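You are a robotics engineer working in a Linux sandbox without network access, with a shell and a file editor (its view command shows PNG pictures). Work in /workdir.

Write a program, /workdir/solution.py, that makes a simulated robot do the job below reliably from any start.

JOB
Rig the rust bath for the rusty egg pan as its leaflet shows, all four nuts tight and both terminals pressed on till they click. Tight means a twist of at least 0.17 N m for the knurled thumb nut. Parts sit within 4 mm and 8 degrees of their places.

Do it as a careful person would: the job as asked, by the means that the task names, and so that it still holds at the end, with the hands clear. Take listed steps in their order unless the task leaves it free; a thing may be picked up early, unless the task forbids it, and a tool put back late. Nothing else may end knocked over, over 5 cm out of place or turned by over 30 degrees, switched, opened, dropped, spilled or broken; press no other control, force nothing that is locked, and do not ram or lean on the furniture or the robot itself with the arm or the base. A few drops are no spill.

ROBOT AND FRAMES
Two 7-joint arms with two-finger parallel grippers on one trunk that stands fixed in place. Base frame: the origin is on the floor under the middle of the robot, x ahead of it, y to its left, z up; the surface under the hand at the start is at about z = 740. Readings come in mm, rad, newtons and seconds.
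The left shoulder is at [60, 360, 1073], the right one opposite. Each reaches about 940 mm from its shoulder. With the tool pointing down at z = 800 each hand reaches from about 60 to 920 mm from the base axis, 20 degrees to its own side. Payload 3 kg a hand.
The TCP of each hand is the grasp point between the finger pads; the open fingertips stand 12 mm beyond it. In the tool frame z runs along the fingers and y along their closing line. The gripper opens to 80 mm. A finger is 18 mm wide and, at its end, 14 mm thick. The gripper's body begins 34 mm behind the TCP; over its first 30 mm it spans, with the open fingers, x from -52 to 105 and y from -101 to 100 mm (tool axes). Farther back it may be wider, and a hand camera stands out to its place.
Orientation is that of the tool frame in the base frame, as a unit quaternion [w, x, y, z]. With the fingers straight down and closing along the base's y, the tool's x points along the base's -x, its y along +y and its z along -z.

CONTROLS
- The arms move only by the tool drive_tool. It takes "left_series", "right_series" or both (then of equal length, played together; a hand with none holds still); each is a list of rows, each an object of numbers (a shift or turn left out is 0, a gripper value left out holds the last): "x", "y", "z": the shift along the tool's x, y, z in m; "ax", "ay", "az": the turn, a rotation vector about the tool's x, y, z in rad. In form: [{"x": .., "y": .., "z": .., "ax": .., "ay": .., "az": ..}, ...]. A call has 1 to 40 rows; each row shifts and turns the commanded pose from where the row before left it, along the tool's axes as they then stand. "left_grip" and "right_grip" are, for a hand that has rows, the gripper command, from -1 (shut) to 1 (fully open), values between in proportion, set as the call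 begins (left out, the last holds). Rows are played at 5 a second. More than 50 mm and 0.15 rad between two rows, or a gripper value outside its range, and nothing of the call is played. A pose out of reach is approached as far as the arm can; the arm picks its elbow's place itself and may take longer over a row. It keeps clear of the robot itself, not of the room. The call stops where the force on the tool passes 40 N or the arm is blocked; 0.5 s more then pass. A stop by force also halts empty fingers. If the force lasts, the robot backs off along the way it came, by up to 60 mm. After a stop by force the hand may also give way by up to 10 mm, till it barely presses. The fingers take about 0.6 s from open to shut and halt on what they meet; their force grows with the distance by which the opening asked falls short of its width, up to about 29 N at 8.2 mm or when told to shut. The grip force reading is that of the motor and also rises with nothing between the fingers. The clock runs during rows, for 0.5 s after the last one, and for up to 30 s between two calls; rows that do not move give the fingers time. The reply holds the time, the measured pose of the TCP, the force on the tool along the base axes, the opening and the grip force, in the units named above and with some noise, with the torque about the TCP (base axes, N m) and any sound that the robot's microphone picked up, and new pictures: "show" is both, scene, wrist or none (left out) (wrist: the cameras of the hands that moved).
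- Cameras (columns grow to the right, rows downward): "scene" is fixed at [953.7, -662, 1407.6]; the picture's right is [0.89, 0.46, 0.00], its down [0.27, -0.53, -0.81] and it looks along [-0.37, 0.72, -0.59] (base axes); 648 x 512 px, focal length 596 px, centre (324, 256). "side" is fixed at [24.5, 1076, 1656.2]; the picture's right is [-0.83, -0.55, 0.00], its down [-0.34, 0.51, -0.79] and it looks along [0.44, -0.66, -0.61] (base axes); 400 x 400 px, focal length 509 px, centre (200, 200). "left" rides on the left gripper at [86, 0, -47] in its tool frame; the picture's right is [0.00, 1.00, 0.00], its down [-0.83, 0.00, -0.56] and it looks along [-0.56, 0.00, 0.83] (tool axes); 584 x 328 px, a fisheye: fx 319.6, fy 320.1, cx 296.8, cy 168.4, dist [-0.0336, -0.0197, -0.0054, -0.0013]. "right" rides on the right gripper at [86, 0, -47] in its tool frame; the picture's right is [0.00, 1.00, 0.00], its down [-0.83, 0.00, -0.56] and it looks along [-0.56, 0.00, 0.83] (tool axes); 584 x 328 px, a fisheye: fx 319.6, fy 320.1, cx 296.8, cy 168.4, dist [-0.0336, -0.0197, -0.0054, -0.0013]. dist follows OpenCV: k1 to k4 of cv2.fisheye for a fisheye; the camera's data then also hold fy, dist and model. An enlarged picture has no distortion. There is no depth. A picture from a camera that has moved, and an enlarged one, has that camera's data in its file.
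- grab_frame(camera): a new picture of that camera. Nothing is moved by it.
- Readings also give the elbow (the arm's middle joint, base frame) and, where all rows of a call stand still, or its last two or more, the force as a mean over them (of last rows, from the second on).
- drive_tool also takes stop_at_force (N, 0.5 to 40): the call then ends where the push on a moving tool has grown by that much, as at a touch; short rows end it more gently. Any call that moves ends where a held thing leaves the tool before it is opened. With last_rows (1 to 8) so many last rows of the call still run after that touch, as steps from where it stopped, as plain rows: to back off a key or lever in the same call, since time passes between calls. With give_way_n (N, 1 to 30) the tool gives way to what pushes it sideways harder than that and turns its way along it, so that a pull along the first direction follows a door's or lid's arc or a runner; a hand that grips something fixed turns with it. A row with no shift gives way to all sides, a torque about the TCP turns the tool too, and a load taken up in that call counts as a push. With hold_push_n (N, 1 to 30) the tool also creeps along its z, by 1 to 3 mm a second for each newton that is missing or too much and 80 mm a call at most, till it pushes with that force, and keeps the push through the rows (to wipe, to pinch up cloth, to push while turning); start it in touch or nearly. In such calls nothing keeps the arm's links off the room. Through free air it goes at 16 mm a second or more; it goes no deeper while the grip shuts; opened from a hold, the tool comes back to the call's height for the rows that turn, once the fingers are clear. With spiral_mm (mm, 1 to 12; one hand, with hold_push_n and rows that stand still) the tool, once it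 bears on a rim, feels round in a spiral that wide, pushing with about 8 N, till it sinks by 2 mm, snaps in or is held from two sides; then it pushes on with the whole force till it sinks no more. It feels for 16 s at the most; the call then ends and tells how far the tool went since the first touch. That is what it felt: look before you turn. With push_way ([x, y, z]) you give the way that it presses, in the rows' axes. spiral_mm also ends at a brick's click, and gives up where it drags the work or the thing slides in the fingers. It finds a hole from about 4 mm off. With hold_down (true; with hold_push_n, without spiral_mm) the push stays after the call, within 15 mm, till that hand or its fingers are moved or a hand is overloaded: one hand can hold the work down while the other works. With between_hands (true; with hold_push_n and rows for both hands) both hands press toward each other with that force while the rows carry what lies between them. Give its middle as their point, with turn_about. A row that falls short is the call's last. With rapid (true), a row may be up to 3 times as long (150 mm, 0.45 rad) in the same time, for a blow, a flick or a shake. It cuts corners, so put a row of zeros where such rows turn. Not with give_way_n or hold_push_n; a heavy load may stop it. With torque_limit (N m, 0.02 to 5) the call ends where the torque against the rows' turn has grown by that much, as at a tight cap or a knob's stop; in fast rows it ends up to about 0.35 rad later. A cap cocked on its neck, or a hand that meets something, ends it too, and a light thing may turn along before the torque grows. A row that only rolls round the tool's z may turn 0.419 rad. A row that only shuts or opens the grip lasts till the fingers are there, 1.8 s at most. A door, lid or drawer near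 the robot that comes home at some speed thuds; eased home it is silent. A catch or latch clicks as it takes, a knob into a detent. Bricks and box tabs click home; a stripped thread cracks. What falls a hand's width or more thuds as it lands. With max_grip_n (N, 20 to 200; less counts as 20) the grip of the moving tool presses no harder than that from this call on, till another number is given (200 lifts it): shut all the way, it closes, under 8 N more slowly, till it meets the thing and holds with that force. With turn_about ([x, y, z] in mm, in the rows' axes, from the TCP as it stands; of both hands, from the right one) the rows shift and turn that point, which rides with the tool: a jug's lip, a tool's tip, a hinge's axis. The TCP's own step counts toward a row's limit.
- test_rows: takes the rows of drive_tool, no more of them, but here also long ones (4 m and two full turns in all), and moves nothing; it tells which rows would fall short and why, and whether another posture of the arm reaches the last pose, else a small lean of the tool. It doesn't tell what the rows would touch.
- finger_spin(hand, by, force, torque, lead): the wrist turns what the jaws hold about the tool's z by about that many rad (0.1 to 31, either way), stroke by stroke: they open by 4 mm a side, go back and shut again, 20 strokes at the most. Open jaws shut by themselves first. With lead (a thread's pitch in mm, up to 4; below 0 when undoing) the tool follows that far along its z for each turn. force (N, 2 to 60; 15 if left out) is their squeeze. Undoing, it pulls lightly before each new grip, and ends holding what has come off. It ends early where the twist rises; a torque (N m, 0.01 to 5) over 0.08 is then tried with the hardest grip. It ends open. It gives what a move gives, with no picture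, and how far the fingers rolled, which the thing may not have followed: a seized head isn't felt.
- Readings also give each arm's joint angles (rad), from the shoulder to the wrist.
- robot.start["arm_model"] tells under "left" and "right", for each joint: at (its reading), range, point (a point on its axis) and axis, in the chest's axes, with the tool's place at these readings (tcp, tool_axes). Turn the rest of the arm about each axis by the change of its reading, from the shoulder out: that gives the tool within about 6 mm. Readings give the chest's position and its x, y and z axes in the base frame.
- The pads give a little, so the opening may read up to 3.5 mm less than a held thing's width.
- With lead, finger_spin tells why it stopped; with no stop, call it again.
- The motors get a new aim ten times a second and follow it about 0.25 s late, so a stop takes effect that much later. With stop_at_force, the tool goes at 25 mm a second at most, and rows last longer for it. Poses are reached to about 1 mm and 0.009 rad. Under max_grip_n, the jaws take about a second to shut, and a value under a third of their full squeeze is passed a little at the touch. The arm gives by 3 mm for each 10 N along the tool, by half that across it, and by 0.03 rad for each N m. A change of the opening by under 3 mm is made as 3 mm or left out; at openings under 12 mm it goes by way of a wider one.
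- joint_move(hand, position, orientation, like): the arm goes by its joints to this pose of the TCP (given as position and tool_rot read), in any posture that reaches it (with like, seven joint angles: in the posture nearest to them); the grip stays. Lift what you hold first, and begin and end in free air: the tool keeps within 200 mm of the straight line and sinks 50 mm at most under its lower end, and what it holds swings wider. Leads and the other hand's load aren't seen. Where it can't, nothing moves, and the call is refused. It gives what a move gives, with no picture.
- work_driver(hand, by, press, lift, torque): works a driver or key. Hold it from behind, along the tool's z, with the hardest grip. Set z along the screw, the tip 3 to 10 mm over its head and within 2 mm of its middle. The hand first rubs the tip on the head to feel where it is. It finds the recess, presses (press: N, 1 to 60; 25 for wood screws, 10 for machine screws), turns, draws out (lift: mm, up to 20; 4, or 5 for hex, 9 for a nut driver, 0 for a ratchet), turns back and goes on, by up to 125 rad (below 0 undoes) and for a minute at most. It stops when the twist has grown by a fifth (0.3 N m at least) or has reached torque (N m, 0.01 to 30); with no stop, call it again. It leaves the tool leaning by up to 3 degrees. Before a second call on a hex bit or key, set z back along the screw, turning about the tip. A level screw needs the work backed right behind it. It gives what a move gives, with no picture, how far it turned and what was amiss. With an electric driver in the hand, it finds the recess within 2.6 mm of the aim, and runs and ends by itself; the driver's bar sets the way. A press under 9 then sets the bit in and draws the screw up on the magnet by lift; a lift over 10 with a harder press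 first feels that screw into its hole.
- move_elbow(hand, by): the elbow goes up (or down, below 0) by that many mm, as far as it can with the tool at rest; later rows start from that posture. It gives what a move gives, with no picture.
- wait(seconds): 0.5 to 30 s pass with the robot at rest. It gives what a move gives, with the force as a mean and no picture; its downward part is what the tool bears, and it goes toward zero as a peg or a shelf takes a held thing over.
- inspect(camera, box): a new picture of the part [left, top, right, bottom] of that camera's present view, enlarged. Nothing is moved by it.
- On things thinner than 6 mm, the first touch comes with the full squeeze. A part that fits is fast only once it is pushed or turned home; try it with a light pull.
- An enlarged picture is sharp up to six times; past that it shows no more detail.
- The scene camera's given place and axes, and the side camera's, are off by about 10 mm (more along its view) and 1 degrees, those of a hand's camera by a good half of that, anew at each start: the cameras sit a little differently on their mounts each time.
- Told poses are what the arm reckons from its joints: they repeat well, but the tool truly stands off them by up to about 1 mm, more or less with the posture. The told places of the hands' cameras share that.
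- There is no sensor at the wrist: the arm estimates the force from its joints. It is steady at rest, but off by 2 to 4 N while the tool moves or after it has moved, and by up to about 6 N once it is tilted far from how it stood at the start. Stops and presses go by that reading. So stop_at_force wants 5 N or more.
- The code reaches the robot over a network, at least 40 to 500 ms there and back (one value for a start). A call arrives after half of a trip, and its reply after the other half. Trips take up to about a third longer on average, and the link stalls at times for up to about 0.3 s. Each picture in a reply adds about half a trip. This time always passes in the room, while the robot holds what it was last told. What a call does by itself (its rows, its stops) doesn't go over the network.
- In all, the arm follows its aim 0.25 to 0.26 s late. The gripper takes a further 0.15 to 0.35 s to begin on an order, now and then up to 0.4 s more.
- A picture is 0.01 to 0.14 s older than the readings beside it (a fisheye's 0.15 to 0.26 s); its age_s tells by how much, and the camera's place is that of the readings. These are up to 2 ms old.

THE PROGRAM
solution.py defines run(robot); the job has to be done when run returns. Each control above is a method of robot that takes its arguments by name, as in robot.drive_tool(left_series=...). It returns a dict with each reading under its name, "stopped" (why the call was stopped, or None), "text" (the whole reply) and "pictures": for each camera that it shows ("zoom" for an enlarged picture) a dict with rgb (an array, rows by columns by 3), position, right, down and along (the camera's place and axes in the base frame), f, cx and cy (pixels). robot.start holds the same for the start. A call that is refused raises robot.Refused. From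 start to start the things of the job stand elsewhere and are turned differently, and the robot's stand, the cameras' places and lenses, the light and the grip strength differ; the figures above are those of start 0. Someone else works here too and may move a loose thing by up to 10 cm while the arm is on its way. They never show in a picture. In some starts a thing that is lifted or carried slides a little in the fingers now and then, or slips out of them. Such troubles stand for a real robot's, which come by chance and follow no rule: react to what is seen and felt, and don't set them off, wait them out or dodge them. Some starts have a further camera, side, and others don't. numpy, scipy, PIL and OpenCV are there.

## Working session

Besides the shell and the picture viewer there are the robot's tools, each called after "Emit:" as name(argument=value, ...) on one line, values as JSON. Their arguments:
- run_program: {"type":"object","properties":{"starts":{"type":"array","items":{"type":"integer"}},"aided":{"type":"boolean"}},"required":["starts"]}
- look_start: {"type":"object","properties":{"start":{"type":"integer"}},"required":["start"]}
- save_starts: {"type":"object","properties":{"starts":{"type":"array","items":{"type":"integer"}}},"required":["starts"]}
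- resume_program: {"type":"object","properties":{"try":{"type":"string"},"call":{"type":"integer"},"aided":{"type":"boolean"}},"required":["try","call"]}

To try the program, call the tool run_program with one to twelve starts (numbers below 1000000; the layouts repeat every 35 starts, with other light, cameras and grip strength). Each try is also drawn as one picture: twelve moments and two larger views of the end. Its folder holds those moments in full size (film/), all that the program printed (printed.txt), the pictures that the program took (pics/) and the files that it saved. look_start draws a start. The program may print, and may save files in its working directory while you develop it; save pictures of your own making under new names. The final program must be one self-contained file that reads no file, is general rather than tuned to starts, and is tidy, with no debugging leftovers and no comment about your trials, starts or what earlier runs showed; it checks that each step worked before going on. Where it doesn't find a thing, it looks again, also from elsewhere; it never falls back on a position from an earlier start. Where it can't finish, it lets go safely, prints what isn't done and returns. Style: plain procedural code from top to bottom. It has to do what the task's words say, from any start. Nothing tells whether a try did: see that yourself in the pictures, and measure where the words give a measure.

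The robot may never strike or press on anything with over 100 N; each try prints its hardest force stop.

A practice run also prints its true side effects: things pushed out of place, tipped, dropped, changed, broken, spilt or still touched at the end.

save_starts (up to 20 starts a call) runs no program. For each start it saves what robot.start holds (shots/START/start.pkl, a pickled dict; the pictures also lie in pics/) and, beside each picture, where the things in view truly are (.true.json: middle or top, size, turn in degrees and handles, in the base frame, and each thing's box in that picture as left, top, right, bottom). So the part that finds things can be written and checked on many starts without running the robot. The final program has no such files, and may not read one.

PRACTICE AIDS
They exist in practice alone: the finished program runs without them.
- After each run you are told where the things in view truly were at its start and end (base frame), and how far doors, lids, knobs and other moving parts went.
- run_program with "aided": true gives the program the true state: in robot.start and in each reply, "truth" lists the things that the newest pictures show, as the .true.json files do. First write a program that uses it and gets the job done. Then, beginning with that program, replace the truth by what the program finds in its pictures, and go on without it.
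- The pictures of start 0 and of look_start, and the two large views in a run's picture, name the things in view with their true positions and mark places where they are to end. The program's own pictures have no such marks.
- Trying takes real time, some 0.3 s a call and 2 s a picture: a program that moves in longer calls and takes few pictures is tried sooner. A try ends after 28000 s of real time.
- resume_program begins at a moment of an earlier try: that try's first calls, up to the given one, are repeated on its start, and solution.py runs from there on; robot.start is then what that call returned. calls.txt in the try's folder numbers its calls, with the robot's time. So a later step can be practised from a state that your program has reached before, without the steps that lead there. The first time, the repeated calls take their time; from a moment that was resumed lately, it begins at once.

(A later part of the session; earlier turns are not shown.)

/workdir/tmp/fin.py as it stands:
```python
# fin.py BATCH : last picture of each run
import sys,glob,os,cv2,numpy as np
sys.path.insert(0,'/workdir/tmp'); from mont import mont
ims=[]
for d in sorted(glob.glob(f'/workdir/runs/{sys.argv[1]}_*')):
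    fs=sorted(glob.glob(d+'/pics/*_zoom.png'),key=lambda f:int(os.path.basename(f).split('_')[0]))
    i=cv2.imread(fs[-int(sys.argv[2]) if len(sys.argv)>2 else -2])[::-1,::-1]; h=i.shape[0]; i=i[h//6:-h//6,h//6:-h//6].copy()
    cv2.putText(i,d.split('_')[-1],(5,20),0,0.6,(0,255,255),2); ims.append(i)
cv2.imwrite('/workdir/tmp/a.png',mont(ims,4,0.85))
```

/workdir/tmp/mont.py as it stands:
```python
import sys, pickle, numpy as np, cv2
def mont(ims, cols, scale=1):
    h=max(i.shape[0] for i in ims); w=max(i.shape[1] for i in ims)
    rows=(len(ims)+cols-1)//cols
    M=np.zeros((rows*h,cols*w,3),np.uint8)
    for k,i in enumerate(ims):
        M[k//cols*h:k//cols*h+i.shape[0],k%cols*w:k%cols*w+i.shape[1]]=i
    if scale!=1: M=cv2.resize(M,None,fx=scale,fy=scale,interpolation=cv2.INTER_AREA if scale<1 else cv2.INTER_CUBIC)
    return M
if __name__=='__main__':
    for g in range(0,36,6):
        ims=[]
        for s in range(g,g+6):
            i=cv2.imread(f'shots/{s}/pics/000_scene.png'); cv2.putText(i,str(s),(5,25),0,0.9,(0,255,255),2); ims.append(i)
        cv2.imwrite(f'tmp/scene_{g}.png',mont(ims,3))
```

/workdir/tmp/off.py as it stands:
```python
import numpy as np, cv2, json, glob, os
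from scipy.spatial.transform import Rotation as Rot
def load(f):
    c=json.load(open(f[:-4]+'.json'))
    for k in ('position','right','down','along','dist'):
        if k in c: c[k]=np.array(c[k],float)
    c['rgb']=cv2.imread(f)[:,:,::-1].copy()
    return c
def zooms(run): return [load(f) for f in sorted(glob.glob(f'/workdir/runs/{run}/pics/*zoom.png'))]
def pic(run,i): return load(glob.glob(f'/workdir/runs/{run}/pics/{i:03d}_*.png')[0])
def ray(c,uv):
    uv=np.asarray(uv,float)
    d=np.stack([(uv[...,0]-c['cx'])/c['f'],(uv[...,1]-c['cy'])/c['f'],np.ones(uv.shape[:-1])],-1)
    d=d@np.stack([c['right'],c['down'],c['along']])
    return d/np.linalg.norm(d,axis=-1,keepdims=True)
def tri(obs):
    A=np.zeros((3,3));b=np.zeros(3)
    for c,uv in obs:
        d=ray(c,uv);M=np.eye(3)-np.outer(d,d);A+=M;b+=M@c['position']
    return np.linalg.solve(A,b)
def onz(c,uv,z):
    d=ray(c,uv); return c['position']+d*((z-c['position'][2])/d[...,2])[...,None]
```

```bash
cd /workdir && cp solution.py tmp/solution_final_033.py && python3 tmp/fin.py 033 && ls runs/033_start200 && head -c 1200 runs/033_start200/calls.txt; for d in runs/033_*; do echo $d $(grep -c "rose to the torque" $d/calls.txt) $(grep -ci "snap" $d/calls.txt) $(grep -ci "crack\|thud" $d/calls.txt); done
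```

```text
calls.txt
film
film.png
pics
printed.txt
solution.py
1 3.9 s drive_tool
2 5.6 s drive_tool
3 5.7 s inspect
4 9.0 s drive_tool
5 9.1 s inspect
6 12.5 s drive_tool
7 12.6 s inspect
8 15.8 s drive_tool
9 16.0 s inspect
10 22.6 s drive_tool
11 27.0 s drive_tool
12 27.2 s inspect
13 30.4 s drive_tool
14 30.5 s inspect
15 33.9 s drive_tool
16 34.1 s inspect
17 37.3 s drive_tool
18 37.4 s inspect
19 40.0 s test_rows
20 43.4 s drive_tool
21 43.6 s test_rows
22 48.0 s drive_tool
23 48.1 s inspect
24 50.1 s drive_tool
25 50.2 s inspect
26 52.8 s drive_tool
27 54.0 s drive_tool
28 55.2 s drive_tool
29 56.4 s drive_tool
30 57.9 s drive_tool
31 58.1 s test_rows
32 59.9 s drive_tool
33 60.0 s inspect
34 61.5 s drive_tool
35 61.6 s inspect
36 64.2 s drive_tool
37 65.4 s drive_tool
38 67.0 s drive_tool
39 70.6 s drive_tool
40 70.7 s inspect
41 70.9 s inspect
42 73.2 s drive_tool
43 76.7 s drive_tool
44 78.1 s drive_tool
45 78.2 s inspect
46 78.4 s inspect
47 80.3 s drive_tool
48 81.9 s drive_tool
49 82.1 s inspect
50 82.3 s inspect
51 82.7 s test_rows
52 86.1 s drive_tool
53 86.3 s test_rows
54 89.8 s drive_tool
55 89.9 s inspect
56 93.7 s drive_tool
57 94.8 s drive_tool
58 94.9 s inspect
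59 97.4 s drive_tool
60 98.7 s drive_tool
61 100.1 s drive_toruns/033_start200 0 0 0
runs/033_start201 0 0 0
runs/033_start202 0 0 0
runs/033_start203 0 0 0
runs/033_start204 0 0 0
runs/033_start205 0 0 0
runs/033_start206 0 0 0
runs/033_start207 0 0 0
runs/033_start208 0 0 0
runs/033_start209 0 0 0
runs/033_start210 0 0 0
runs/033_start211 0 0 0
```

View /workdir/tmp/a.png

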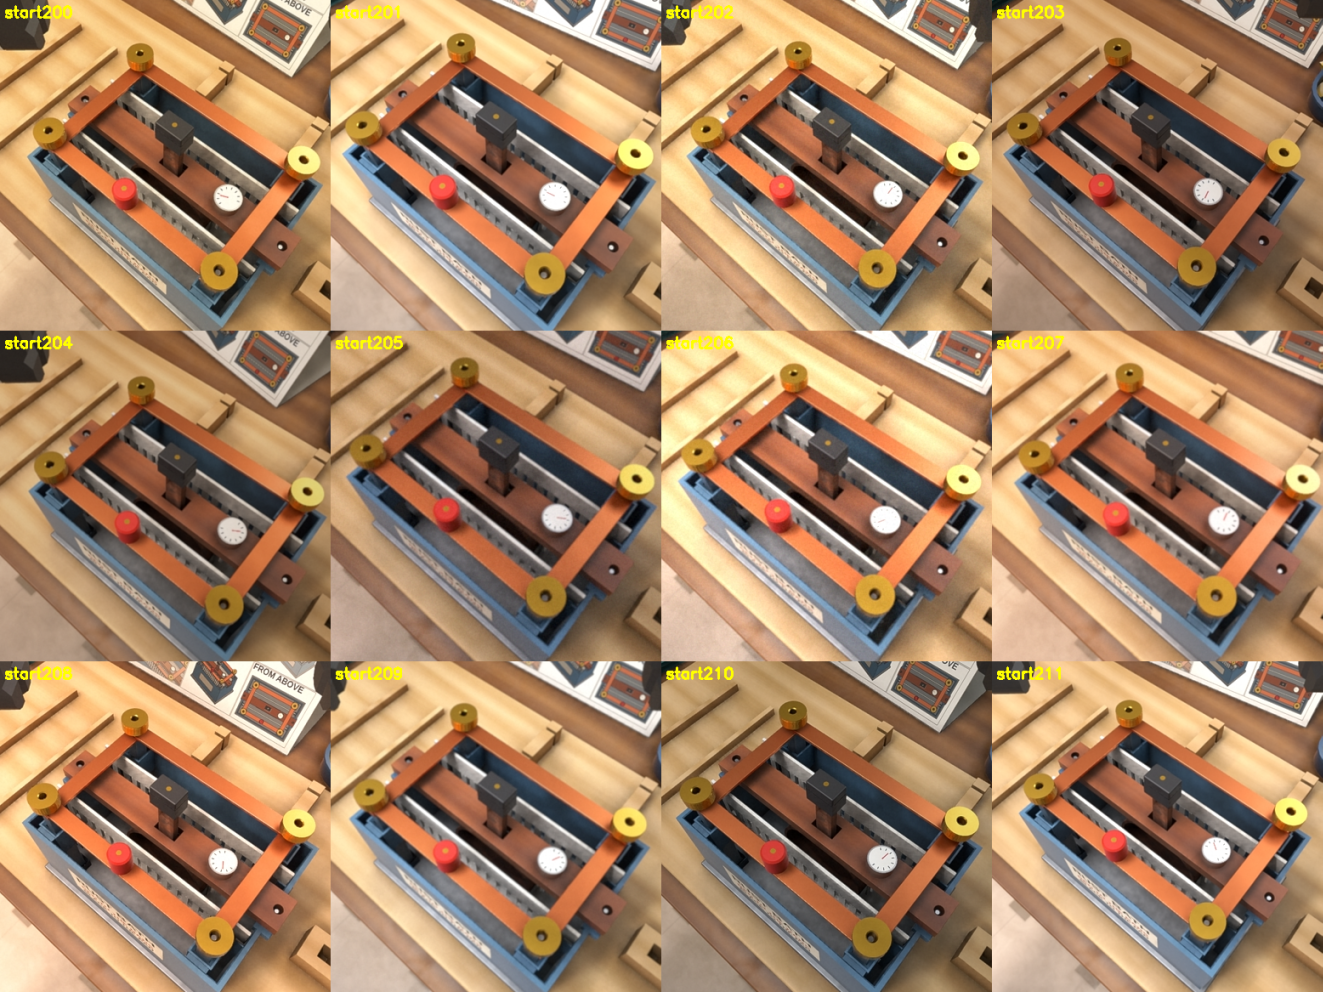

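View /workdir/runs/033_start201/film.png

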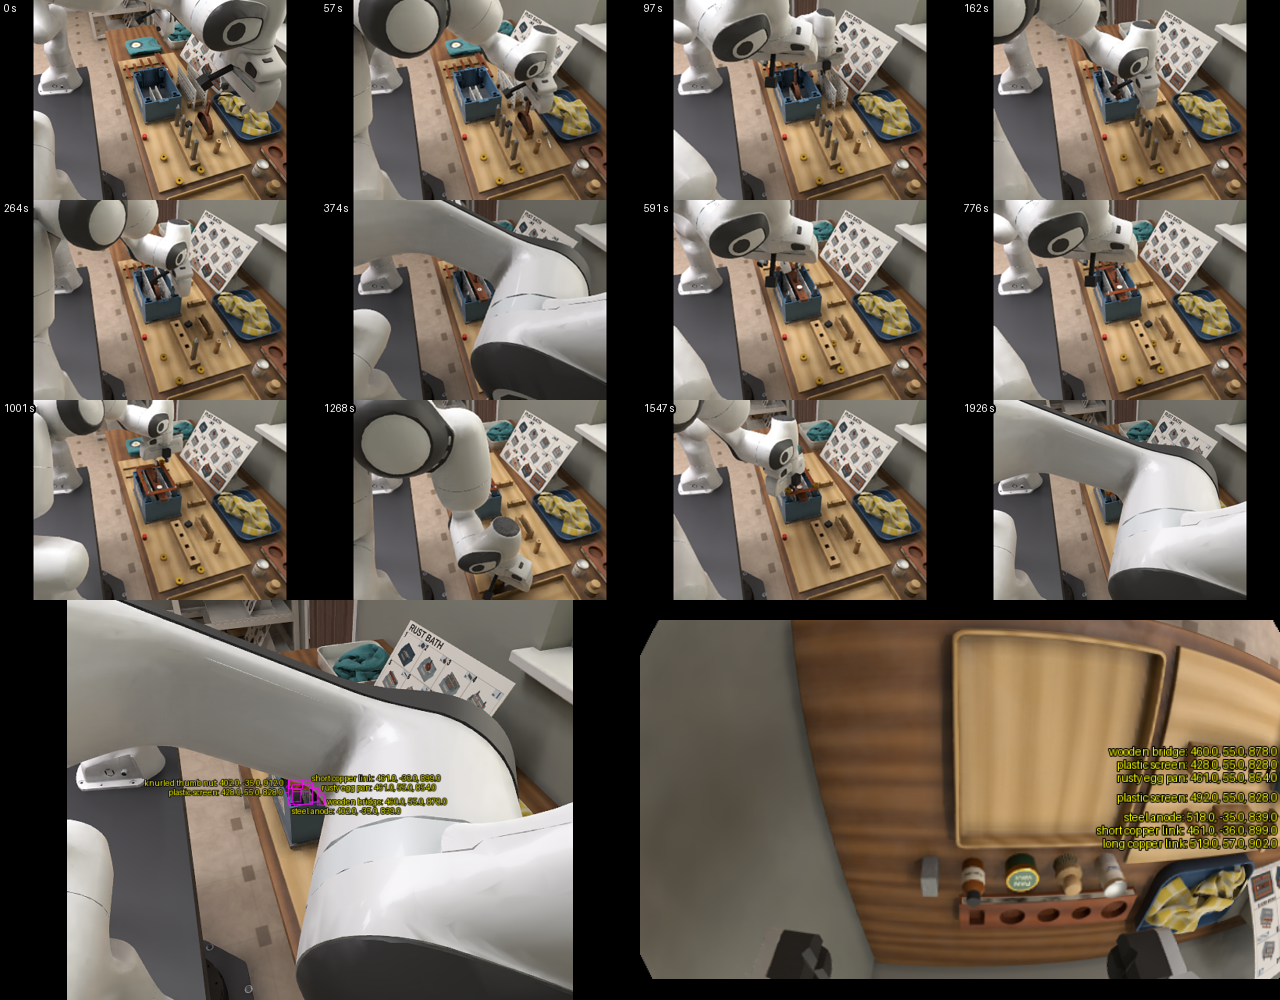

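Emit:
run_program(starts=[212,213,214,215,216,217,218,219,220,221,222,223])

```text
start 212: the program ran to its end; ended at 1686 s after 591 calls; force stops 0; side effects: none; picture: runs/034_start212/film.png
truly, at the start (base frame, mm): plastic screen middle [658.0, 105.0, 814.0], turned -90.0 degrees; plastic screen middle [713.0, 105.0, 814.0], turned -90.0 degrees; steel anode middle [545.0, -80.0, 825.0], turned -90.0 degrees; steel anode middle [545.0, -135.0, 825.0], turned -90.0 degrees; steel anode middle [545.0, -190.0, 825.0], turned -90.0 degrees; steel anode middle [545.0, -245.0, 825.0], turned -90.0 degrees; rusty egg pan middle [650.0, -120.0, 840.0], turned -90.0 degrees; wooden bridge middle [637.0, 380.0, 772.0], turned -90.0 degrees; short copper link middle [430.0, 380.0, 767.0], turned -90.0 degrees; short copper link middle [478.0, 380.0, 767.0], turned -90.0 degrees; long copper link middle [526.0, 380.0, 767.0], turned -90.0 degrees; copper terminal link middle [574.0, 380.0, 775.0], turned -90.0 degrees; stem thermometer middle [696.0, -120.0, 764.0], turned 23.0 degrees; knurled thumb nut middle [651.0, -284.0, 760.0], turned 114.0 degrees; knurled thumb nut middle [511.0, -113.0, 760.0], turned 2.0 degrees; knurled thumb nut middle [601.0, -130.0, 760.0], turned -31.0 degrees
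truly, at the end (base frame, mm): plastic screen middle [478.0, 104.0, 828.0], turned -90.0 degrees; plastic screen middle [543.0, 104.0, 828.0], turned -90.0 degrees; steel anode middle [568.0, 195.0, 839.0], turned -95.0 degrees; steel anode middle [452.0, 195.0, 839.0], turned -95.0 degrees; steel anode middle [568.0, 15.0, 839.0], turned -95.0 degrees; steel anode middle [452.0, 15.0, 839.0], turned -94.0 degrees; rusty egg pan middle [511.0, 105.0, 854.0], turned -90.0 degrees; wooden bridge middle [511.0, 104.0, 878.0], turned -90.0 degrees; short copper link middle [511.0, 195.0, 899.0], turned -1.0 degrees; short copper link middle [510.0, 14.0, 899.0], turned 0.0 degrees; long copper link middle [568.0, 106.0, 902.0], turned -90.0 degrees; copper terminal link middle [453.0, 106.0, 910.0], turned -90.0 degrees; stem thermometer middle [511.0, 45.0, 856.0], turned -165.0 degrees; knurled thumb nut middle [452.0, 15.0, 912.0], turned -126.0 degrees; knurled thumb nut middle [568.0, 195.0, 912.0], turned 55.0 degrees; knurled thumb nut middle [452.0, 195.0, 912.0], turned -16.0 degrees
The rust bath is rigged.

start 213: the program ran to its end; ended at 1833 s after 917 calls; force stops 0; side effects: none; picture: runs/034_start213/film.png
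truly, at the start (base frame, mm): plastic screen middle [658.0, 155.0, 814.0], turned -90.0 degrees; plastic screen middle [713.0, 155.0, 814.0], turned -90.0 degrees; steel anode middle [545.0, -30.0, 825.0], turned -90.0 degrees; steel anode middle [545.0, -85.0, 825.0], turned -90.0 degrees; steel anode middle [545.0, -140.0, 825.0], turned -90.0 degrees; steel anode middle [545.0, -195.0, 825.0], turned -90.0 degrees; rusty egg pan middle [650.0, -70.0, 840.0], turned -90.0 degrees; wooden bridge middle [637.0, 430.0, 772.0], turned -90.0 degrees; short copper link middle [430.0, 430.0, 767.0], turned -90.0 degrees; short copper link middle [478.0, 430.0, 767.0], turned -90.0 degrees; long copper link middle [526.0, 430.0, 767.0], turned -90.0 degrees; copper terminal link middle [574.0, 430.0, 775.0], turned -90.0 degrees; stem thermometer middle [719.0, -240.0, 764.0], turned 99.0 degrees; knurled thumb nut middle [477.0, -185.0, 760.0], turned 90.0 degrees; knurled thumb nut middle [591.0, -114.0, 760.0], turned -40.0 degrees; knurled thumb nut middle [628.0, -185.0, 760.0], turned 89.0 degrees
truly, at the end (base frame, mm): plastic screen middle [477.0, 155.0, 828.0], turned -90.0 degrees; plastic screen middle [543.0, 155.0, 828.0], turned -90.0 degrees; steel anode middle [567.0, 246.0, 839.0], turned -90.0 degrees; steel anode middle [452.0, 245.0, 839.0], turned -90.0 degrees; steel anode middle [568.0, 65.0, 839.0], turned -90.0 degrees; steel anode middle [452.0, 65.0, 839.0], turned -90.0 degrees; rusty egg pan middle [510.0, 155.0, 854.0], turned -90.0 degrees; wooden bridge middle [510.0, 154.0, 878.0], turned -90.0 degrees; short copper link middle [430.0, 430.0, 767.0], turned -90.0 degrees; short copper link middle [478.0, 430.0, 767.0], turned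 -90.0 degrees; long copper link middle [526.0, 430.0, 767.0], turned -90.0 degrees; copper terminal link middle [574.0, 430.0, 775.0], turned -90.0 degrees; stem thermometer middle [513.0, -179.0, 794.0], turned 110.0 degrees; knurled thumb nut middle [477.0, -185.0, 760.0], turned 90.0 degrees; knurled thumb nut middle [591.0, -114.0, 760.0], turned -40.0 degrees; knurled thumb nut middle [628.0, -185.0, 760.0], turned 89.0 degrees
Trying again: the thermometer was not found.
Trying again: the thermometer was not found.
Trying again: the thermometer was not found.
Trying again: the thermometer was not found.
Trying again: the thermometer was not found.
Trying again: the thermometer was not found.
Stopping: the thermometer could not be fitted.
Not done: thermometer, short link 1, short link 2, long link, terminal link, nut 1, nut 2, nut 3, nut 4, black cap, red cap

start 214: the program ran to its end; ended at 1680 s after 650 calls; force stops 0; side effects: none; picture: runs/034_start214/film.png
truly, at the start (base frame, mm): plastic screen middle [608.0, 55.0, 814.0], turned -90.0 degrees; plastic screen middle [663.0, 55.0, 814.0], turned -90.0 degrees; steel anode middle [495.0, -130.0, 825.0], turned -90.0 degrees; steel anode middle [495.0, -185.0, 825.0], turned -90.0 degrees; steel anode middle [495.0, -240.0, 825.0], turned -90.0 degrees; steel anode middle [495.0, -295.0, 825.0], turned -90.0 degrees; rusty egg pan middle [600.0, -170.0, 840.0], turned -90.0 degrees; wooden bridge middle [587.0, 330.0, 772.0], turned -90.0 degrees; short copper link middle [380.0, 330.0, 767.0], turned -90.0 degrees; short copper link middle [428.0, 330.0, 767.0], turned -90.0 degrees; long copper link middle [476.0, 330.0, 767.0], turned -90.0 degrees; copper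 terminal link middle [524.0, 330.0, 775.0], turned -90.0 degrees; stem thermometer middle [653.0, -305.0, 764.0], turned -43.0 degrees; knurled thumb nut middle [536.0, -103.0, 760.0], turned -104.0 degrees; knurled thumb nut middle [429.0, -199.0, 760.0], turned -156.0 degrees; knurled thumb nut middle [405.0, -360.0, 760.0], turned 73.0 degrees
truly, at the end (base frame, mm): plastic screen middle [427.0, 55.0, 828.0], turned -90.0 degrees; plastic screen middle [493.0, 55.0, 828.0], turned -90.0 degrees; steel anode middle [518.0, 145.0, 839.0], turned -95.0 degrees; steel anode middle [402.0, 145.0, 839.0], turned -94.0 degrees; steel anode middle [518.0, -35.0, 839.0], turned -95.0 degrees; steel anode middle [402.0, -35.0, 839.0], turned -93.0 degrees; rusty egg pan middle [461.0, 55.0, 854.0], turned -90.0 degrees; wooden bridge middle [461.0, 54.0, 878.0], turned -90.0 degrees; short copper link middle [461.0, 145.0, 899.0], turned -1.0 degrees; short copper link middle [461.0, -35.0, 899.0], turned 0.0 degrees; long copper link middle [519.0, 56.0, 902.0], turned -90.0 degrees; copper terminal link middle [403.0, 55.0, 910.0], turned -90.0 degrees; stem thermometer middle [461.0, -4.0, 856.0], turned -34.0 degrees; knurled thumb nut middle [402.0, -35.0, 912.0], turned -172.0 degrees; knurled thumb nut middle [402.0, 145.0, 912.0], turned -159.0 degrees; knurled thumb nut middle [518.0, -35.0, 912.0], turned 33.0 degrees
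The rust bath is rigged.

start 215: the program ran to its end; ended at 1644 s after 644 calls; force stops 0; side effects: none; picture: runs/034_start215/film.png
truly, at the start (base frame, mm): plastic screen middle [658.0, 155.0, 814.0], turned -90.0 degrees; plastic screen middle [713.0, 155.0, 814.0], turned -90.0 degrees; steel anode middle [545.0, -30.0, 825.0], turned -90.0 degrees; steel anode middle [545.0, -85.0, 825.0], turned -90.0 degrees; steel anode middle [545.0, -140.0, 825.0], turned -90.0 degrees; steel anode middle [545.0, -195.0, 825.0], turned -90.0 degrees; rusty egg pan middle [650.0, -70.0, 840.0], turned -90.0 degrees; wooden bridge middle [637.0, 430.0, 772.0], turned -90.0 degrees; short copper link middle [430.0, 430.0, 767.0], turned -90.0 degrees; short copper link middle [478.0, 430.0, 767.0], turned -90.0 degrees; long copper link middle [526.0, 430.0, 767.0], turned -90.0 degrees; copper terminal link middle [574.0, 430.0, 775.0], turned -90.0 degrees; stem thermometer middle [721.0, -98.0, 764.0], turned 41.0 degrees; knurled thumb nut middle [443.0, -278.0, 752.0], turned 0.0 degrees; knurled thumb nut middle [543.0, -235.0, 760.0], turned -51.0 degrees; knurled thumb nut middle [406.0, -126.0, 760.0], turned -29.0 degrees
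truly, at the end (base frame, mm): plastic screen middle [478.0, 155.0, 828.0], turned -90.0 degrees; plastic screen middle [542.0, 156.0, 828.0], turned -90.0 degrees; steel anode middle [568.0, 246.0, 839.0], turned -94.0 degrees; steel anode middle [452.0, 245.0, 839.0], turned -93.0 degrees; steel anode middle [568.0, 66.0, 839.0], turned -95.0 degrees; steel anode middle [452.0, 66.0, 839.0], turned -93.0 degrees; rusty egg pan middle [510.0, 156.0, 854.0], turned -90.0 degrees; wooden bridge middle [510.0, 155.0, 878.0], turned -90.0 degrees; short copper link middle [510.0, 246.0, 899.0], turned 1.0 degrees; short copper link middle [510.0, 66.0, 899.0], turned 0.0 degrees; long copper link middle [569.0, 157.0, 902.0], turned -90.0 degrees; copper terminal link middle [453.0, 155.0, 910.0], turned -90.0 degrees; stem thermometer middle [511.0, 96.0, 856.0], turned -157.0 degrees; knurled thumb nut middle [452.0, 66.0, 912.0], turned -138.0 degrees; knurled thumb nut middle [568.0, 66.0, 912.0], turned 113.0 degrees; knurled thumb nut middle [568.0, 246.0, 912.0], turned -69.0 degrees
The rust bath is rigged.

start 216: the program ran to its end; ended at 1792 s after 667 calls; force stops 0; side effects: none; picture: runs/034_start216/film.png
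truly, at the start (base frame, mm): plastic screen middle [608.0, 155.0, 814.0], turned -90.0 degrees; plastic screen middle [663.0, 155.0, 814.0], turned -90.0 degrees; steel anode middle [495.0, -30.0, 825.0], turned -90.0 degrees; steel anode middle [495.0, -85.0, 825.0], turned -90.0 degrees; steel anode middle [495.0, -140.0, 825.0], turned -90.0 degrees; steel anode middle [495.0, -195.0, 825.0], turned -90.0 degrees; rusty egg pan middle [600.0, -70.0, 840.0], turned -90.0 degrees; wooden bridge middle [587.0, 430.0, 772.0], turned -90.0 degrees; short copper link middle [380.0, 430.0, 767.0], turned -90.0 degrees; short copper link middle [428.0, 430.0, 767.0], turned -90.0 degrees; long copper link middle [476.0, 430.0, 767.0], turned -90.0 degrees; copper terminal link middle [524.0, 430.0, 775.0], turned -90.0 degrees; stem thermometer middle [541.0, -278.0, 780.0], turned 22.0 degrees; knurled thumb nut middle [543.0, -183.0, 760.0], turned 180.0 degrees; knurled thumb nut middle [358.0, -58.0, 760.0], turned 50.0 degrees; knurled thumb nut middle [445.0, -258.0, 760.0], turned -51.0 degrees
truly, at the end (base frame, mm): plastic screen middle [428.0, 156.0, 828.0], turned -90.0 degrees; plastic screen middle [492.0, 154.0, 828.0], turned -90.0 degrees; steel anode middle [518.0, 245.0, 839.0], turned -95.0 degrees; steel anode middle [402.0, 245.0, 839.0], turned -93.0 degrees; steel anode middle [518.0, 65.0, 839.0], turned -95.0 degrees; steel anode middle [402.0, 65.0, 839.0], turned -94.0 degrees; rusty egg pan middle [461.0, 155.0, 854.0], turned -90.0 degrees; wooden bridge middle [460.0, 155.0, 878.0], turned -90.0 degrees; short copper link middle [461.0, 245.0, 899.0], turned -1.0 degrees; short copper link middle [459.0, 65.0, 899.0], turned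 0.0 degrees; long copper link middle [519.0, 155.0, 902.0], turned -90.0 degrees; copper terminal link middle [402.0, 156.0, 910.0], turned -90.0 degrees; stem thermometer middle [461.0, 96.0, 856.0], turned -56.0 degrees; knurled thumb nut middle [402.0, 245.0, 912.0], turned 34.0 degrees; knurled thumb nut middle [518.0, 65.0, 912.0], turned 24.0 degrees; knurled thumb nut middle [402.0, 65.0, 912.0], turned -39.0 degrees
The rust bath is rigged.

start 217: the program ran to its end; ended at 1839 s after 665 calls; force stops 0; side effects: none; picture: runs/034_start217/film.png
truly, at the start (base frame, mm): plastic screen middle [608.0, 155.0, 814.0], turned -90.0 degrees; plastic screen middle [663.0, 155.0, 814.0], turned -90.0 degrees; steel anode middle [495.0, -30.0, 825.0], turned -90.0 degrees; steel anode middle [495.0, -85.0, 825.0], turned -90.0 degrees; steel anode middle [495.0, -140.0, 825.0], turned -90.0 degrees; steel anode middle [495.0, -195.0, 825.0], turned -90.0 degrees; rusty egg pan middle [600.0, -70.0, 840.0], turned -90.0 degrees; wooden bridge middle [587.0, 430.0, 772.0], turned -90.0 degrees; short copper link middle [380.0, 430.0, 767.0], turned -90.0 degrees; short copper link middle [428.0, 430.0, 767.0], turned -90.0 degrees; long copper link middle [476.0, 430.0, 767.0], turned -90.0 degrees; copper terminal link middle [524.0, 430.0, 775.0], turned -90.0 degrees; stem thermometer middle [388.0, -252.0, 764.0], turned -153.0 degrees; knurled thumb nut middle [334.0, 207.0, 751.0], turned -148.0 degrees; knurled thumb nut middle [675.0, -7.0, 760.0], turned 6.0 degrees; knurled thumb nut middle [552.0, -138.0, 760.0], turned -81.0 degrees
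truly, at the end (base frame, mm): plastic screen middle [428.0, 155.0, 828.0], turned -90.0 degrees; plastic screen middle [492.0, 156.0, 828.0], turned -90.0 degrees; steel anode middle [518.0, 245.0, 839.0], turned -94.0 degrees; steel anode middle [402.0, 245.0, 839.0], turned -95.0 degrees; steel anode middle [518.0, 65.0, 839.0], turned -95.0 degrees; steel anode middle [402.0, 65.0, 839.0], turned -92.0 degrees; rusty egg pan middle [460.0, 155.0, 854.0], turned -90.0 degrees; wooden bridge middle [460.0, 155.0, 878.0], turned -90.0 degrees; short copper link middle [461.0, 245.0, 899.0], turned 1.0 degrees; short copper link middle [461.0, 65.0, 899.0], turned 1.0 degrees; long copper link middle [518.0, 156.0, 902.0], turned -90.0 degrees; copper terminal link middle [403.0, 154.0, 910.0], turned -90.0 degrees; stem thermometer middle [461.0, 96.0, 856.0], turned -85.0 degrees; knurled thumb nut middle [402.0, 65.0, 912.0], turned 44.0 degrees; knurled thumb nut middle [402.0, 245.0, 912.0], turned 48.0 degrees; knurled thumb nut middle [518.0, 245.0, 912.0], turned -10.0 degrees
Trying again: the nut 4 slipped out of the fingers.
The rust bath is rigged.

start 218: the program ran to its end; ended at 1794 s after 651 calls; force stops 0; side effects: none; picture: runs/034_start218/film.png
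truly, at the start (base frame, mm): plastic screen middle [658.0, 5.0, 814.0], turned -90.0 degrees; plastic screen middle [713.0, 5.0, 814.0], turned -90.0 degrees; steel anode middle [545.0, -180.0, 825.0], turned -90.0 degrees; steel anode middle [545.0, -235.0, 825.0], turned -90.0 degrees; steel anode middle [545.0, -290.0, 825.0], turned -90.0 degrees; steel anode middle [545.0, -345.0, 825.0], turned -90.0 degrees; rusty egg pan middle [650.0, -220.0, 840.0], turned -90.0 degrees; wooden bridge middle [637.0, 280.0, 772.0], turned -90.0 degrees; short copper link middle [430.0, 280.0, 767.0], turned -90.0 degrees; short copper link middle [478.0, 280.0, 767.0], turned -90.0 degrees; long copper link middle [526.0, 280.0, 767.0], turned -90.0 degrees; copper terminal link middle [574.0, 280.0, 775.0], turned -90.0 degrees; stem thermometer middle [449.0, -241.0, 764.0], turned -128.0 degrees; knurled thumb nut middle [513.0, -327.0, 760.0], turned -93.0 degrees; knurled thumb nut middle [736.0, -179.0, 760.0], turned 56.0 degrees; knurled thumb nut middle [476.0, -372.0, 760.0], turned 95.0 degrees
truly, at the end (base frame, mm): plastic screen middle [478.0, 5.0, 828.0], turned -90.0 degrees; plastic screen middle [543.0, 5.0, 828.0], turned -90.0 degrees; steel anode middle [568.0, 95.0, 839.0], turned -95.0 degrees; steel anode middle [452.0, 95.0, 839.0], turned -95.0 degrees; steel anode middle [568.0, -85.0, 839.0], turned -94.0 degrees; steel anode middle [452.0, -85.0, 839.0], turned -93.0 degrees; rusty egg pan middle [511.0, 5.0, 854.0], turned -90.0 degrees; wooden bridge middle [511.0, 5.0, 878.0], turned -90.0 degrees; short copper link middle [511.0, 95.0, 899.0], turned 0.0 degrees; short copper link middle [511.0, -85.0, 899.0], turned 0.0 degrees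; long copper link middle [568.0, 7.0, 902.0], turned -90.0 degrees; copper terminal link middle [453.0, 6.0, 910.0], turned -90.0 degrees; stem thermometer middle [512.0, -54.0, 856.0], turned 175.0 degrees; knurled thumb nut middle [452.0, 95.0, 912.0], turned -98.0 degrees; knurled thumb nut middle [568.0, -85.0, 912.0], turned 83.0 degrees; knurled thumb nut middle [452.0, -85.0, 912.0], turned 89.0 degrees
The rust bath is rigged.

start 219: the program ran to its end; ended at 1600 s after 586 calls; force stops 0; side effects: none; picture: runs/034_start219/film.png
truly, at the start (base frame, mm): plastic screen middle [608.0, 105.0, 814.0], turned -90.0 degrees; plastic screen middle [663.0, 105.0, 814.0], turned -90.0 degrees; steel anode middle [495.0, -80.0, 825.0], turned -90.0 degrees; steel anode middle [495.0, -135.0, 825.0], turned -90.0 degrees; steel anode middle [495.0, -190.0, 825.0], turned -90.0 degrees; steel anode middle [495.0, -245.0, 825.0], turned -90.0 degrees; rusty egg pan middle [600.0, -120.0, 840.0], turned -90.0 degrees; wooden bridge middle [587.0, 380.0, 772.0], turned -90.0 degrees; short copper link middle [380.0, 380.0, 767.0], turned -90.0 degrees; short copper link middle [428.0, 380.0, 767.0], turned -90.0 degrees; long copper link middle [476.0, 380.0, 767.0], turned -90.0 degrees; copper terminal link middle [524.0, 380.0, 775.0], turned -90.0 degrees; stem thermometer middle [631.0, -37.0, 764.0], turned 134.0 degrees; knurled thumb nut middle [413.0, -67.0, 760.0], turned 38.0 degrees; knurled thumb nut middle [375.0, -300.0, 760.0], turned -177.0 degrees; knurled thumb nut middle [408.0, -149.0, 760.0], turned -9.0 degrees
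truly, at the end (base frame, mm): plastic screen middle [428.0, 106.0, 828.0], turned -90.0 degrees; plastic screen middle [492.0, 104.0, 828.0], turned -90.0 degrees; steel anode middle [518.0, 195.0, 839.0], turned -93.0 degrees; steel anode middle [402.0, 195.0, 839.0], turned -95.0 degrees; steel anode middle [518.0, 15.0, 839.0], turned -95.0 degrees; steel anode middle [402.0, 15.0, 839.0], turned -95.0 degrees; rusty egg pan middle [460.0, 106.0, 854.0], turned -90.0 degrees; wooden bridge middle [461.0, 105.0, 878.0], turned -90.0 degrees; short copper link middle [461.0, 196.0, 899.0], turned -1.0 degrees; short copper link middle [461.0, 15.0, 899.0], turned 0.0 degrees; long copper link middle [518.0, 106.0, 902.0], turned -91.0 degrees; copper terminal link middle [403.0, 106.0, 910.0], turned -90.0 degrees; stem thermometer middle [461.0, 46.0, 856.0], turned 35.0 degrees; knurled thumb nut middle [402.0, 195.0, 912.0], turned 18.0 degrees; knurled thumb nut middle [402.0, 15.0, 912.0], turned 177.0 degrees; knurled thumb nut middle [518.0, 195.0, 912.0], turned -65.0 degrees
The rust bath is rigged.

start 220: the program ran to its end; ended at 1378 s after 571 calls; force stops 0; side effects: none; picture: runs/034_start220/film.png
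truly, at the start (base frame, mm): plastic screen middle [708.0, 55.0, 814.0], turned -90.0 degrees; plastic screen middle [763.0, 55.0, 814.0], turned -90.0 degrees; steel anode middle [595.0, -130.0, 825.0], turned -90.0 degrees; steel anode middle [595.0, -185.0, 825.0], turned -90.0 degrees; steel anode middle [595.0, -240.0, 825.0], turned -90.0 degrees; steel anode middle [595.0, -295.0, 825.0], turned -90.0 degrees; rusty egg pan middle [700.0, -170.0, 840.0], turned -90.0 degrees; wooden bridge middle [687.0, 330.0, 772.0], turned -90.0 degrees; short copper link middle [480.0, 330.0, 767.0], turned -90.0 degrees; short copper link middle [528.0, 330.0, 767.0], turned -90.0 degrees; long copper link middle [576.0, 330.0, 767.0], turned -90.0 degrees; copper terminal link middle [624.0, 330.0, 775.0], turned -90.0 degrees; stem thermometer middle [602.0, -330.0, 764.0], turned 98.0 degrees; knurled thumb nut middle [645.0, -150.0, 760.0], turned -79.0 degrees; knurled thumb nut middle [431.0, -228.0, 752.0], turned -93.0 degrees; knurled thumb nut middle [655.0, -269.0, 760.0], turned 167.0 degrees
truly, at the end (base frame, mm): plastic screen middle [528.0, 56.0, 828.0], turned -90.0 degrees; plastic screen middle [593.0, 55.0, 828.0], turned -90.0 degrees; steel anode middle [618.0, 145.0, 839.0], turned -95.0 degrees; steel anode middle [502.0, 145.0, 839.0], turned -95.0 degrees; steel anode middle [618.0, -35.0, 839.0], turned -90.0 degrees; steel anode middle [502.0, -35.0, 839.0], turned -90.0 degrees; rusty egg pan middle [560.0, 55.0, 854.0], turned -90.0 degrees; wooden bridge middle [561.0, 54.0, 878.0], turned -90.0 degrees; short copper link middle [561.0, 144.0, 899.0], turned 0.0 degrees; short copper link middle [561.0, -35.0, 899.0], turned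 0.0 degrees; long copper link middle [619.0, 56.0, 902.0], turned -90.0 degrees; copper terminal link middle [503.0, 56.0, 910.0], turned -90.0 degrees; stem thermometer middle [561.0, -5.0, 856.0], turned -95.0 degrees; knurled thumb nut middle [618.0, 145.0, 912.0], turned -9.0 degrees; knurled thumb nut middle [502.0, 145.0, 912.0], turned 137.0 degrees; knurled thumb nut middle [655.0, -269.0, 760.0], turned 167.0 degrees
Trying again: the nut 3 slipped out of the fingers.
Trying again: the right hand cannot get at the nut 3.
Trying again: the right hand cannot get at the nut 3.
Trying again: the right hand cannot get at the nut 3.
Trying again: the right hand cannot get at the nut 3.
Trying again: the right hand cannot get at the nut 3.
Trying again: the right hand cannot get at the nut 3.
Stopping: the nut 3 could not be fitted.
Not done: nut 3, nut 4, black cap, red cap

start 221: the program ran to its end; ended at 1577 s after 609 calls; force stops 0; side effects: none; picture: runs/034_start221/film.png
truly, at the start (base frame, mm): plastic screen middle [708.0, 55.0, 814.0], turned -90.0 degrees; plastic screen middle [763.0, 55.0, 814.0], turned -90.0 degrees; steel anode middle [595.0, -130.0, 825.0], turned -90.0 degrees; steel anode middle [595.0, -185.0, 825.0], turned -90.0 degrees; steel anode middle [595.0, -240.0, 825.0], turned -90.0 degrees; steel anode middle [595.0, -295.0, 825.0], turned -90.0 degrees; rusty egg pan middle [700.0, -170.0, 840.0], turned -90.0 degrees; wooden bridge middle [687.0, 330.0, 772.0], turned -90.0 degrees; short copper link middle [480.0, 330.0, 767.0], turned -90.0 degrees; short copper link middle [528.0, 330.0, 767.0], turned -90.0 degrees; long copper link middle [576.0, 330.0, 767.0], turned -90.0 degrees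; copper terminal link middle [624.0, 330.0, 775.0], turned -90.0 degrees; stem thermometer middle [677.0, -84.0, 764.0], turned -23.0 degrees; knurled thumb nut middle [621.0, -342.0, 760.0], turned -100.0 degrees; knurled thumb nut middle [647.0, -161.0, 760.0], turned -109.0 degrees; knurled thumb nut middle [761.0, -248.0, 760.0], turned 1.0 degrees
truly, at the end (base frame, mm): plastic screen middle [528.0, 54.0, 828.0], turned -90.0 degrees; plastic screen middle [592.0, 55.0, 828.0], turned -90.0 degrees; steel anode middle [618.0, 145.0, 839.0], turned -95.0 degrees; steel anode middle [502.0, 145.0, 839.0], turned -95.0 degrees; steel anode middle [618.0, -35.0, 839.0], turned -95.0 degrees; steel anode middle [502.0, -35.0, 839.0], turned -92.0 degrees; rusty egg pan middle [561.0, 55.0, 854.0], turned -90.0 degrees; wooden bridge middle [560.0, 55.0, 878.0], turned -90.0 degrees; short copper link middle [560.0, 145.0, 899.0], turned 0.0 degrees; short copper link middle [559.0, -33.0, 899.0], turned 0.0 degrees; long copper link middle [618.0, 56.0, 902.0], turned -90.0 degrees; copper terminal link middle [502.0, 56.0, 910.0], turned -90.0 degrees; stem thermometer middle [560.0, -4.0, 856.0], turned -65.0 degrees; knurled thumb nut middle [618.0, -35.0, 912.0], turned -139.0 degrees; knurled thumb nut middle [618.0, 145.0, 912.0], turned -50.0 degrees; knurled thumb nut middle [502.0, 145.0, 912.0], turned 48.0 degrees
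The rust bath is rigged.

start 222: the program ran to its end; ended at 3180 s after 1253 calls; force stops 0; side effects: rb nut0 on the floor; picture: runs/034_start222/film.png
truly, at the start (base frame, mm): plastic screen middle [658.0, 155.0, 814.0], turned -90.0 degrees; plastic screen middle [713.0, 155.0, 814.0], turned -90.0 degrees; steel anode middle [545.0, -30.0, 825.0], turned -90.0 degrees; steel anode middle [545.0, -85.0, 825.0], turned -90.0 degrees; steel anode middle [545.0, -140.0, 825.0], turned -90.0 degrees; steel anode middle [545.0, -195.0, 825.0], turned -90.0 degrees; rusty egg pan middle [650.0, -70.0, 840.0], turned -90.0 degrees; wooden bridge middle [637.0, 430.0, 772.0], turned -90.0 degrees; short copper link middle [430.0, 430.0, 767.0], turned -90.0 degrees; short copper link middle [478.0, 430.0, 767.0], turned -90.0 degrees; long copper link middle [526.0, 430.0, 767.0], turned -90.0 degrees; copper terminal link middle [574.0, 430.0, 775.0], turned -90.0 degrees; stem thermometer middle [691.0, -141.0, 764.0], turned 110.0 degrees; knurled thumb nut middle [382.0, -112.0, 752.0], turned 0.0 degrees; knurled thumb nut middle [500.0, -242.0, 760.0], turned -6.0 degrees; knurled thumb nut middle [505.0, -6.0, 760.0], turned -80.0 degrees
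truly, at the end (base frame, mm): plastic screen middle [478.0, 155.0, 828.0], turned -90.0 degrees; plastic screen middle [543.0, 155.0, 828.0], turned -90.0 degrees; steel anode middle [568.0, 246.0, 839.0], turned -95.0 degrees; steel anode middle [452.0, 245.0, 839.0], turned -94.0 degrees; steel anode middle [568.0, 66.0, 839.0], turned -95.0 degrees; steel anode middle [453.0, 66.0, 839.0], turned -90.0 degrees; rusty egg pan middle [510.0, 155.0, 854.0], turned -90.0 degrees; wooden bridge middle [510.0, 154.0, 878.0], turned -90.0 degrees; short copper link middle [510.0, 245.0, 899.0], turned 0.0 degrees; short copper link middle [511.0, 66.0, 900.0], turned 0.0 degrees; long copper link middle [569.0, 157.0, 902.0], turned -90.0 degrees; copper terminal link middle [454.0, 157.0, 910.0], turned -89.0 degrees; stem thermometer middle [511.0, 96.0, 856.0], turned 144.0 degrees; knurled thumb nut middle [397.0, -687.0, 8.0], turned -150.0 degrees; knurled thumb nut middle [568.0, 246.0, 912.0], turned -3.0 degrees; knurled thumb nut middle [452.0, 245.0, 912.0], turned -164.0 degrees
Trying again: the screen 1 slipped out of the fingers.
Trying again: the thermometer is no longer where it was.
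Trying again: the nut 3 slipped out of the fingers.
Trying again: the nut 4 was not found.
Trying again: the nut 4 was not found.
Trying again: the nut 4 was not found.
Trying again: the nut 4 was not found.
Trying again: the nut 4 was not found.
Trying again: the nut 4 was not found.
Stopping: the nut 4 could not be fitted.
Not done: nut 4, black cap, red cap

start 223: the program ran to its end; ended at 1895 s after 631 calls; force stops 0; side effects: none; picture: runs/034_start223/film.png
truly, at the start (base frame, mm): plastic screen middle [662.0, 5.0, 814.0], turned -90.0 degrees; plastic screen middle [717.0, 5.0, 814.0], turned -90.0 degrees; steel anode middle [545.0, -180.0, 825.0], turned -90.0 degrees; steel anode middle [545.0, -235.0, 825.0], turned -90.0 degrees; steel anode middle [545.0, -290.0, 825.0], turned -90.0 degrees; steel anode middle [545.0, -345.0, 825.0], turned -90.0 degrees; rusty egg pan middle [650.0, -220.0, 840.0], turned -90.0 degrees; wooden bridge middle [637.0, 280.0, 772.0], turned -90.0 degrees; short copper link middle [430.0, 280.0, 767.0], turned -90.0 degrees; short copper link middle [478.0, 280.0, 767.0], turned -90.0 degrees; long copper link middle [526.0, 280.0, 767.0], turned -90.0 degrees; copper terminal link middle [574.0, 280.0, 775.0], turned -90.0 degrees; stem thermometer middle [617.0, -290.0, 764.0], turned -5.0 degrees; knurled thumb nut middle [609.0, -150.0, 760.0], turned -65.0 degrees; knurled thumb nut middle [615.0, -373.0, 760.0], turned -96.0 degrees; knurled thumb nut middle [478.0, -290.0, 760.0], turned -111.0 degrees
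truly, at the end (base frame, mm): plastic screen middle [478.0, 5.0, 828.0], turned -90.0 degrees; plastic screen middle [542.0, 6.0, 828.0], turned -90.0 degrees; steel anode middle [568.0, 95.0, 839.0], turned -95.0 degrees; steel anode middle [452.0, 95.0, 839.0], turned -95.0 degrees; steel anode middle [568.0, -85.0, 839.0], turned -95.0 degrees; steel anode middle [452.0, -85.0, 839.0], turned -93.0 degrees; rusty egg pan middle [511.0, 5.0, 854.0], turned -90.0 degrees; wooden bridge middle [511.0, 5.0, 878.0], turned -90.0 degrees; short copper link middle [511.0, 95.0, 899.0], turned 0.0 degrees; short copper link middle [509.0, -85.0, 899.0], turned 0.0 degrees; long copper link middle [569.0, 5.0, 902.0], turned -90.0 degrees; copper terminal link middle [452.0, 4.0, 910.0], turned -90.0 degrees; stem thermometer middle [510.0, -54.0, 856.0], turned -85.0 degrees; knurled thumb nut middle [452.0, -85.0, 912.0], turned 140.0 degrees; knurled thumb nut middle [568.0, -85.0, 912.0], turned 114.0 degrees; knurled thumb nut middle [452.0, 95.0, 912.0], turned -103.0 degrees
The rust bath is rigged.
```

```bash
cd /workdir; cat tmp/lib.py | head -60; cat tmp/sv.py; ls runs/034_start213/pics | wc -l; ls runs/034_start213/pics | sed -n '60,130p' | tr '\n' ' '; cat runs/034_start213/pics/$(ls runs/034_start213/pics | grep json | sed -n 40p)
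```

```text
# offline: load all src modules + drawing helpers
import sys,glob,os,json,pickle,time
sys.path.insert(0,'/workdir/tmp')
for _f in sorted(glob.glob('/workdir/src/*.py')): exec(compile(open(_f).read(),_f,'exec'))
from mont import mont
from off import load,zooms,pic
np.set_printoptions(suppress=True,linewidth=200,precision=2)
def draw(view,shape,pose,img=None,sc=1,col=(0,255,0)):
    img=cv2.resize(view['rgb'][:,:,::-1].copy(),None,fx=sc,fy=sc,interpolation=cv2.INTER_CUBIC) if img is None else img
    for u,v in project(view,apply(pose,visible_edges(view,shape,pose)[:,0])):
        cv2.circle(img,(int(round(((u+.5)*sc-.5)*8)),int(round(((v+.5)*sc-.5)*8))),7,col,-1,cv2.LINE_AA,3)
    return img
def out(ims,cols,sc=1,name='a'): cv2.imwrite(f'/workdir/tmp/{name}.png',mont(ims,cols,sc))
def origin(s):
    b=[t for f in glob.glob(f'/workdir/shots/{s}/pics/000_*.true.json') for t in json.load(open(f))['things'] if 'bridge' in t['name']][0]['centre']
    return np.array([b[0]-127,b[1]-275,752])
def rundir(run): return sorted(glob.glob('/workdir/runs/'+('*' if run=='last' else run+'*')))[-1]
def shots(run):
    """call number -> (picture dict, readings)"""
    d=rundir(run); L=pickle.load(open(d+'/log.pkl','rb')); fs=sorted(glob.glob(d+'/pics/*_zoom.png'),key=lambda f:int(os.path.basename(f).split('_')[0]))
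    R={};now={};k=0; fs=[f for f in fs if not os.path.basename(f).startswith('000_')]
    fs=fs[max(0,len(fs)-sum(c=='inspect' for _,c,_,_ in L)):]
    for n,c,a,r in L:
        now={**now,**r}
        if c=='inspect' and k<len(fs): R[n]=(fs[k],r['pictures']['zoom'],a['camera'],now); k+=1
    return R
def state(run,name):
    st=pickle.load(open(rundir(run)+f'/state_{name}.pkl','rb'))
    for k in ('BASE','MOUNT','AIM','NOW'): globals()[k].update(st[k])
    return st
def getview(S,n):
    f,p,h,now=S[n]; NOW.update(now)
    return make_view(dict(p,rgb=cv2.imread(f)[:,:,::-1].copy()),h)
def show(v,txt='',img=None):
    i=(v['rgb'][::-1,::-1,::-1] if img is None else img[::-1,::-1]).copy(); cv2.putText(i,str(txt),(5,20),0,0.6,(0,255,255),2); return i
def plane(view,o,a,b,ra,rb,res,step=5,lab=10):
    s=np.arange(ra[0],ra[1],res)+res/2;t=np.arange(rb[1],rb[0],-res)-res/2
    P=np.array(o,float)+s[None,:,None]*np.array(a)+t[:,None,None]*np.array(b)
    uv=project(view,P).astype(np.float32)
    img=cv2.remap(view['rgb'][:,:,::-1].copy(),uv[...,0],uv[...,1],cv2.INTER_CUBIC)
    for k in np.arange(-1000,1000,step):
        c=int(round((k-ra[0])/res)); r=int(round((rb[1]-k)/res)); col=(0,255,255) if k%lab==0 else (255,255,255)
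        if 0<=c<img.shape[1]:
            img[::5,c]=col
            if k%lab==0: cv2.putText(img,str(int(k)),(c+2,12),0,0.4,(0,255,0),1)
        if 0<=r<img.shape[0]:
            img[r,::5]=col
            if k%lab==0: cv2.putText(img,str(int(k)),(0,r-2),0,0.4,(0,255,0),1)
    return img
def tri(obs):
    A=np.zeros((3,3));b=np.zeros(3)
    for v,uv in obs:
        d=rays(v,uv);M=np.eye(3)-np.outer(d,d);A+=M;b+=M@v['pose'][:3,3]
    return np.linalg.solve(A,b)
def fitdims(views,make,dims,pose,spread,dspread,reaches=(4,3,2,1.5,1,1)):
    """alternate pose fit and least squares on dims (edge points matched by index)"""
    dims=np.array(dims,float); sp=np.r_[spread,dspread]
    for reach in reaches:
        sh=make(*dims); F=[]
        for v in views:
# sv.py run cols scale n1,n2,..|a-b  : pictures by my call number
exec(open('/workdir/tmp/lib.py').read())
S=shots(sys.argv[1]); a=sys.argv[4]
ns=[n for n in S if int(a.split('-')[0])<=n<=int(a.split('-')[1])] if '-' in a else [int(i) for i in a.split(',')]
out([show({'rgb':cv2.imread(S[n][0])[:,:,::-1]},n) for n in ns],int(sys.argv[2]),float(sys.argv[3])); print(ns)
542
090_zoom.png 096_zoom.json 096_zoom.png 097_zoom.json 097_zoom.png 102_zoom.json 102_zoom.png 103_zoom.json 103_zoom.png 106_zoom.json 106_zoom.png 107_zoom.json 107_zoom.png 116_zoom.json 116_zoom.png 120_zoom.json 120_zoom.png 129_zoom.json 129_zoom.png 130_zoom.json 130_zoom.png 135_zoom.json 135_zoom.png 136_zoom.json 136_zoom.png 139_zoom.json 139_zoom.png 140_zoom.json 140_zoom.png 146_zoom.json 146_zoom.png 149_zoom.json 149_zoom.png 155_zoom.json 155_zoom.png 156_zoom.json 156_zoom.png 160_zoom.json 160_zoom.png 161_zoom.json 161_zoom.png 165_zoom.json 165_zoom.png 166_zoom.json 166_zoom.png 169_zoom.json 169_zoom.png 172_zoom.json 172_zoom.png 178_zoom.json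 178_zoom.png 179_zoom.json 179_zoom.png 184_zoom.json 184_zoom.png 185_zoom.json 185_zoom.png 188_zoom.json 188_zoom.png 189_zoom.json 189_zoom.png 192_zoom.json 192_zoom.png 194_zoom.json 194_zoom.png 200_zoom.json 200_zoom.png 201_zoom.json 201_zoom.png 206_zoom.json 206_zoom.png {"position": [365.2, -155.8, 1142.3], "right": [-0.9056, 0.424, -0.0027], "down": [0.2165, 0.4678, 0.8569], "along": [0.3646, 0.7754, -0.5155], "f": 1383.2, "cx": 343.4, "cy": 36.9, "age_s": 0.229}
```

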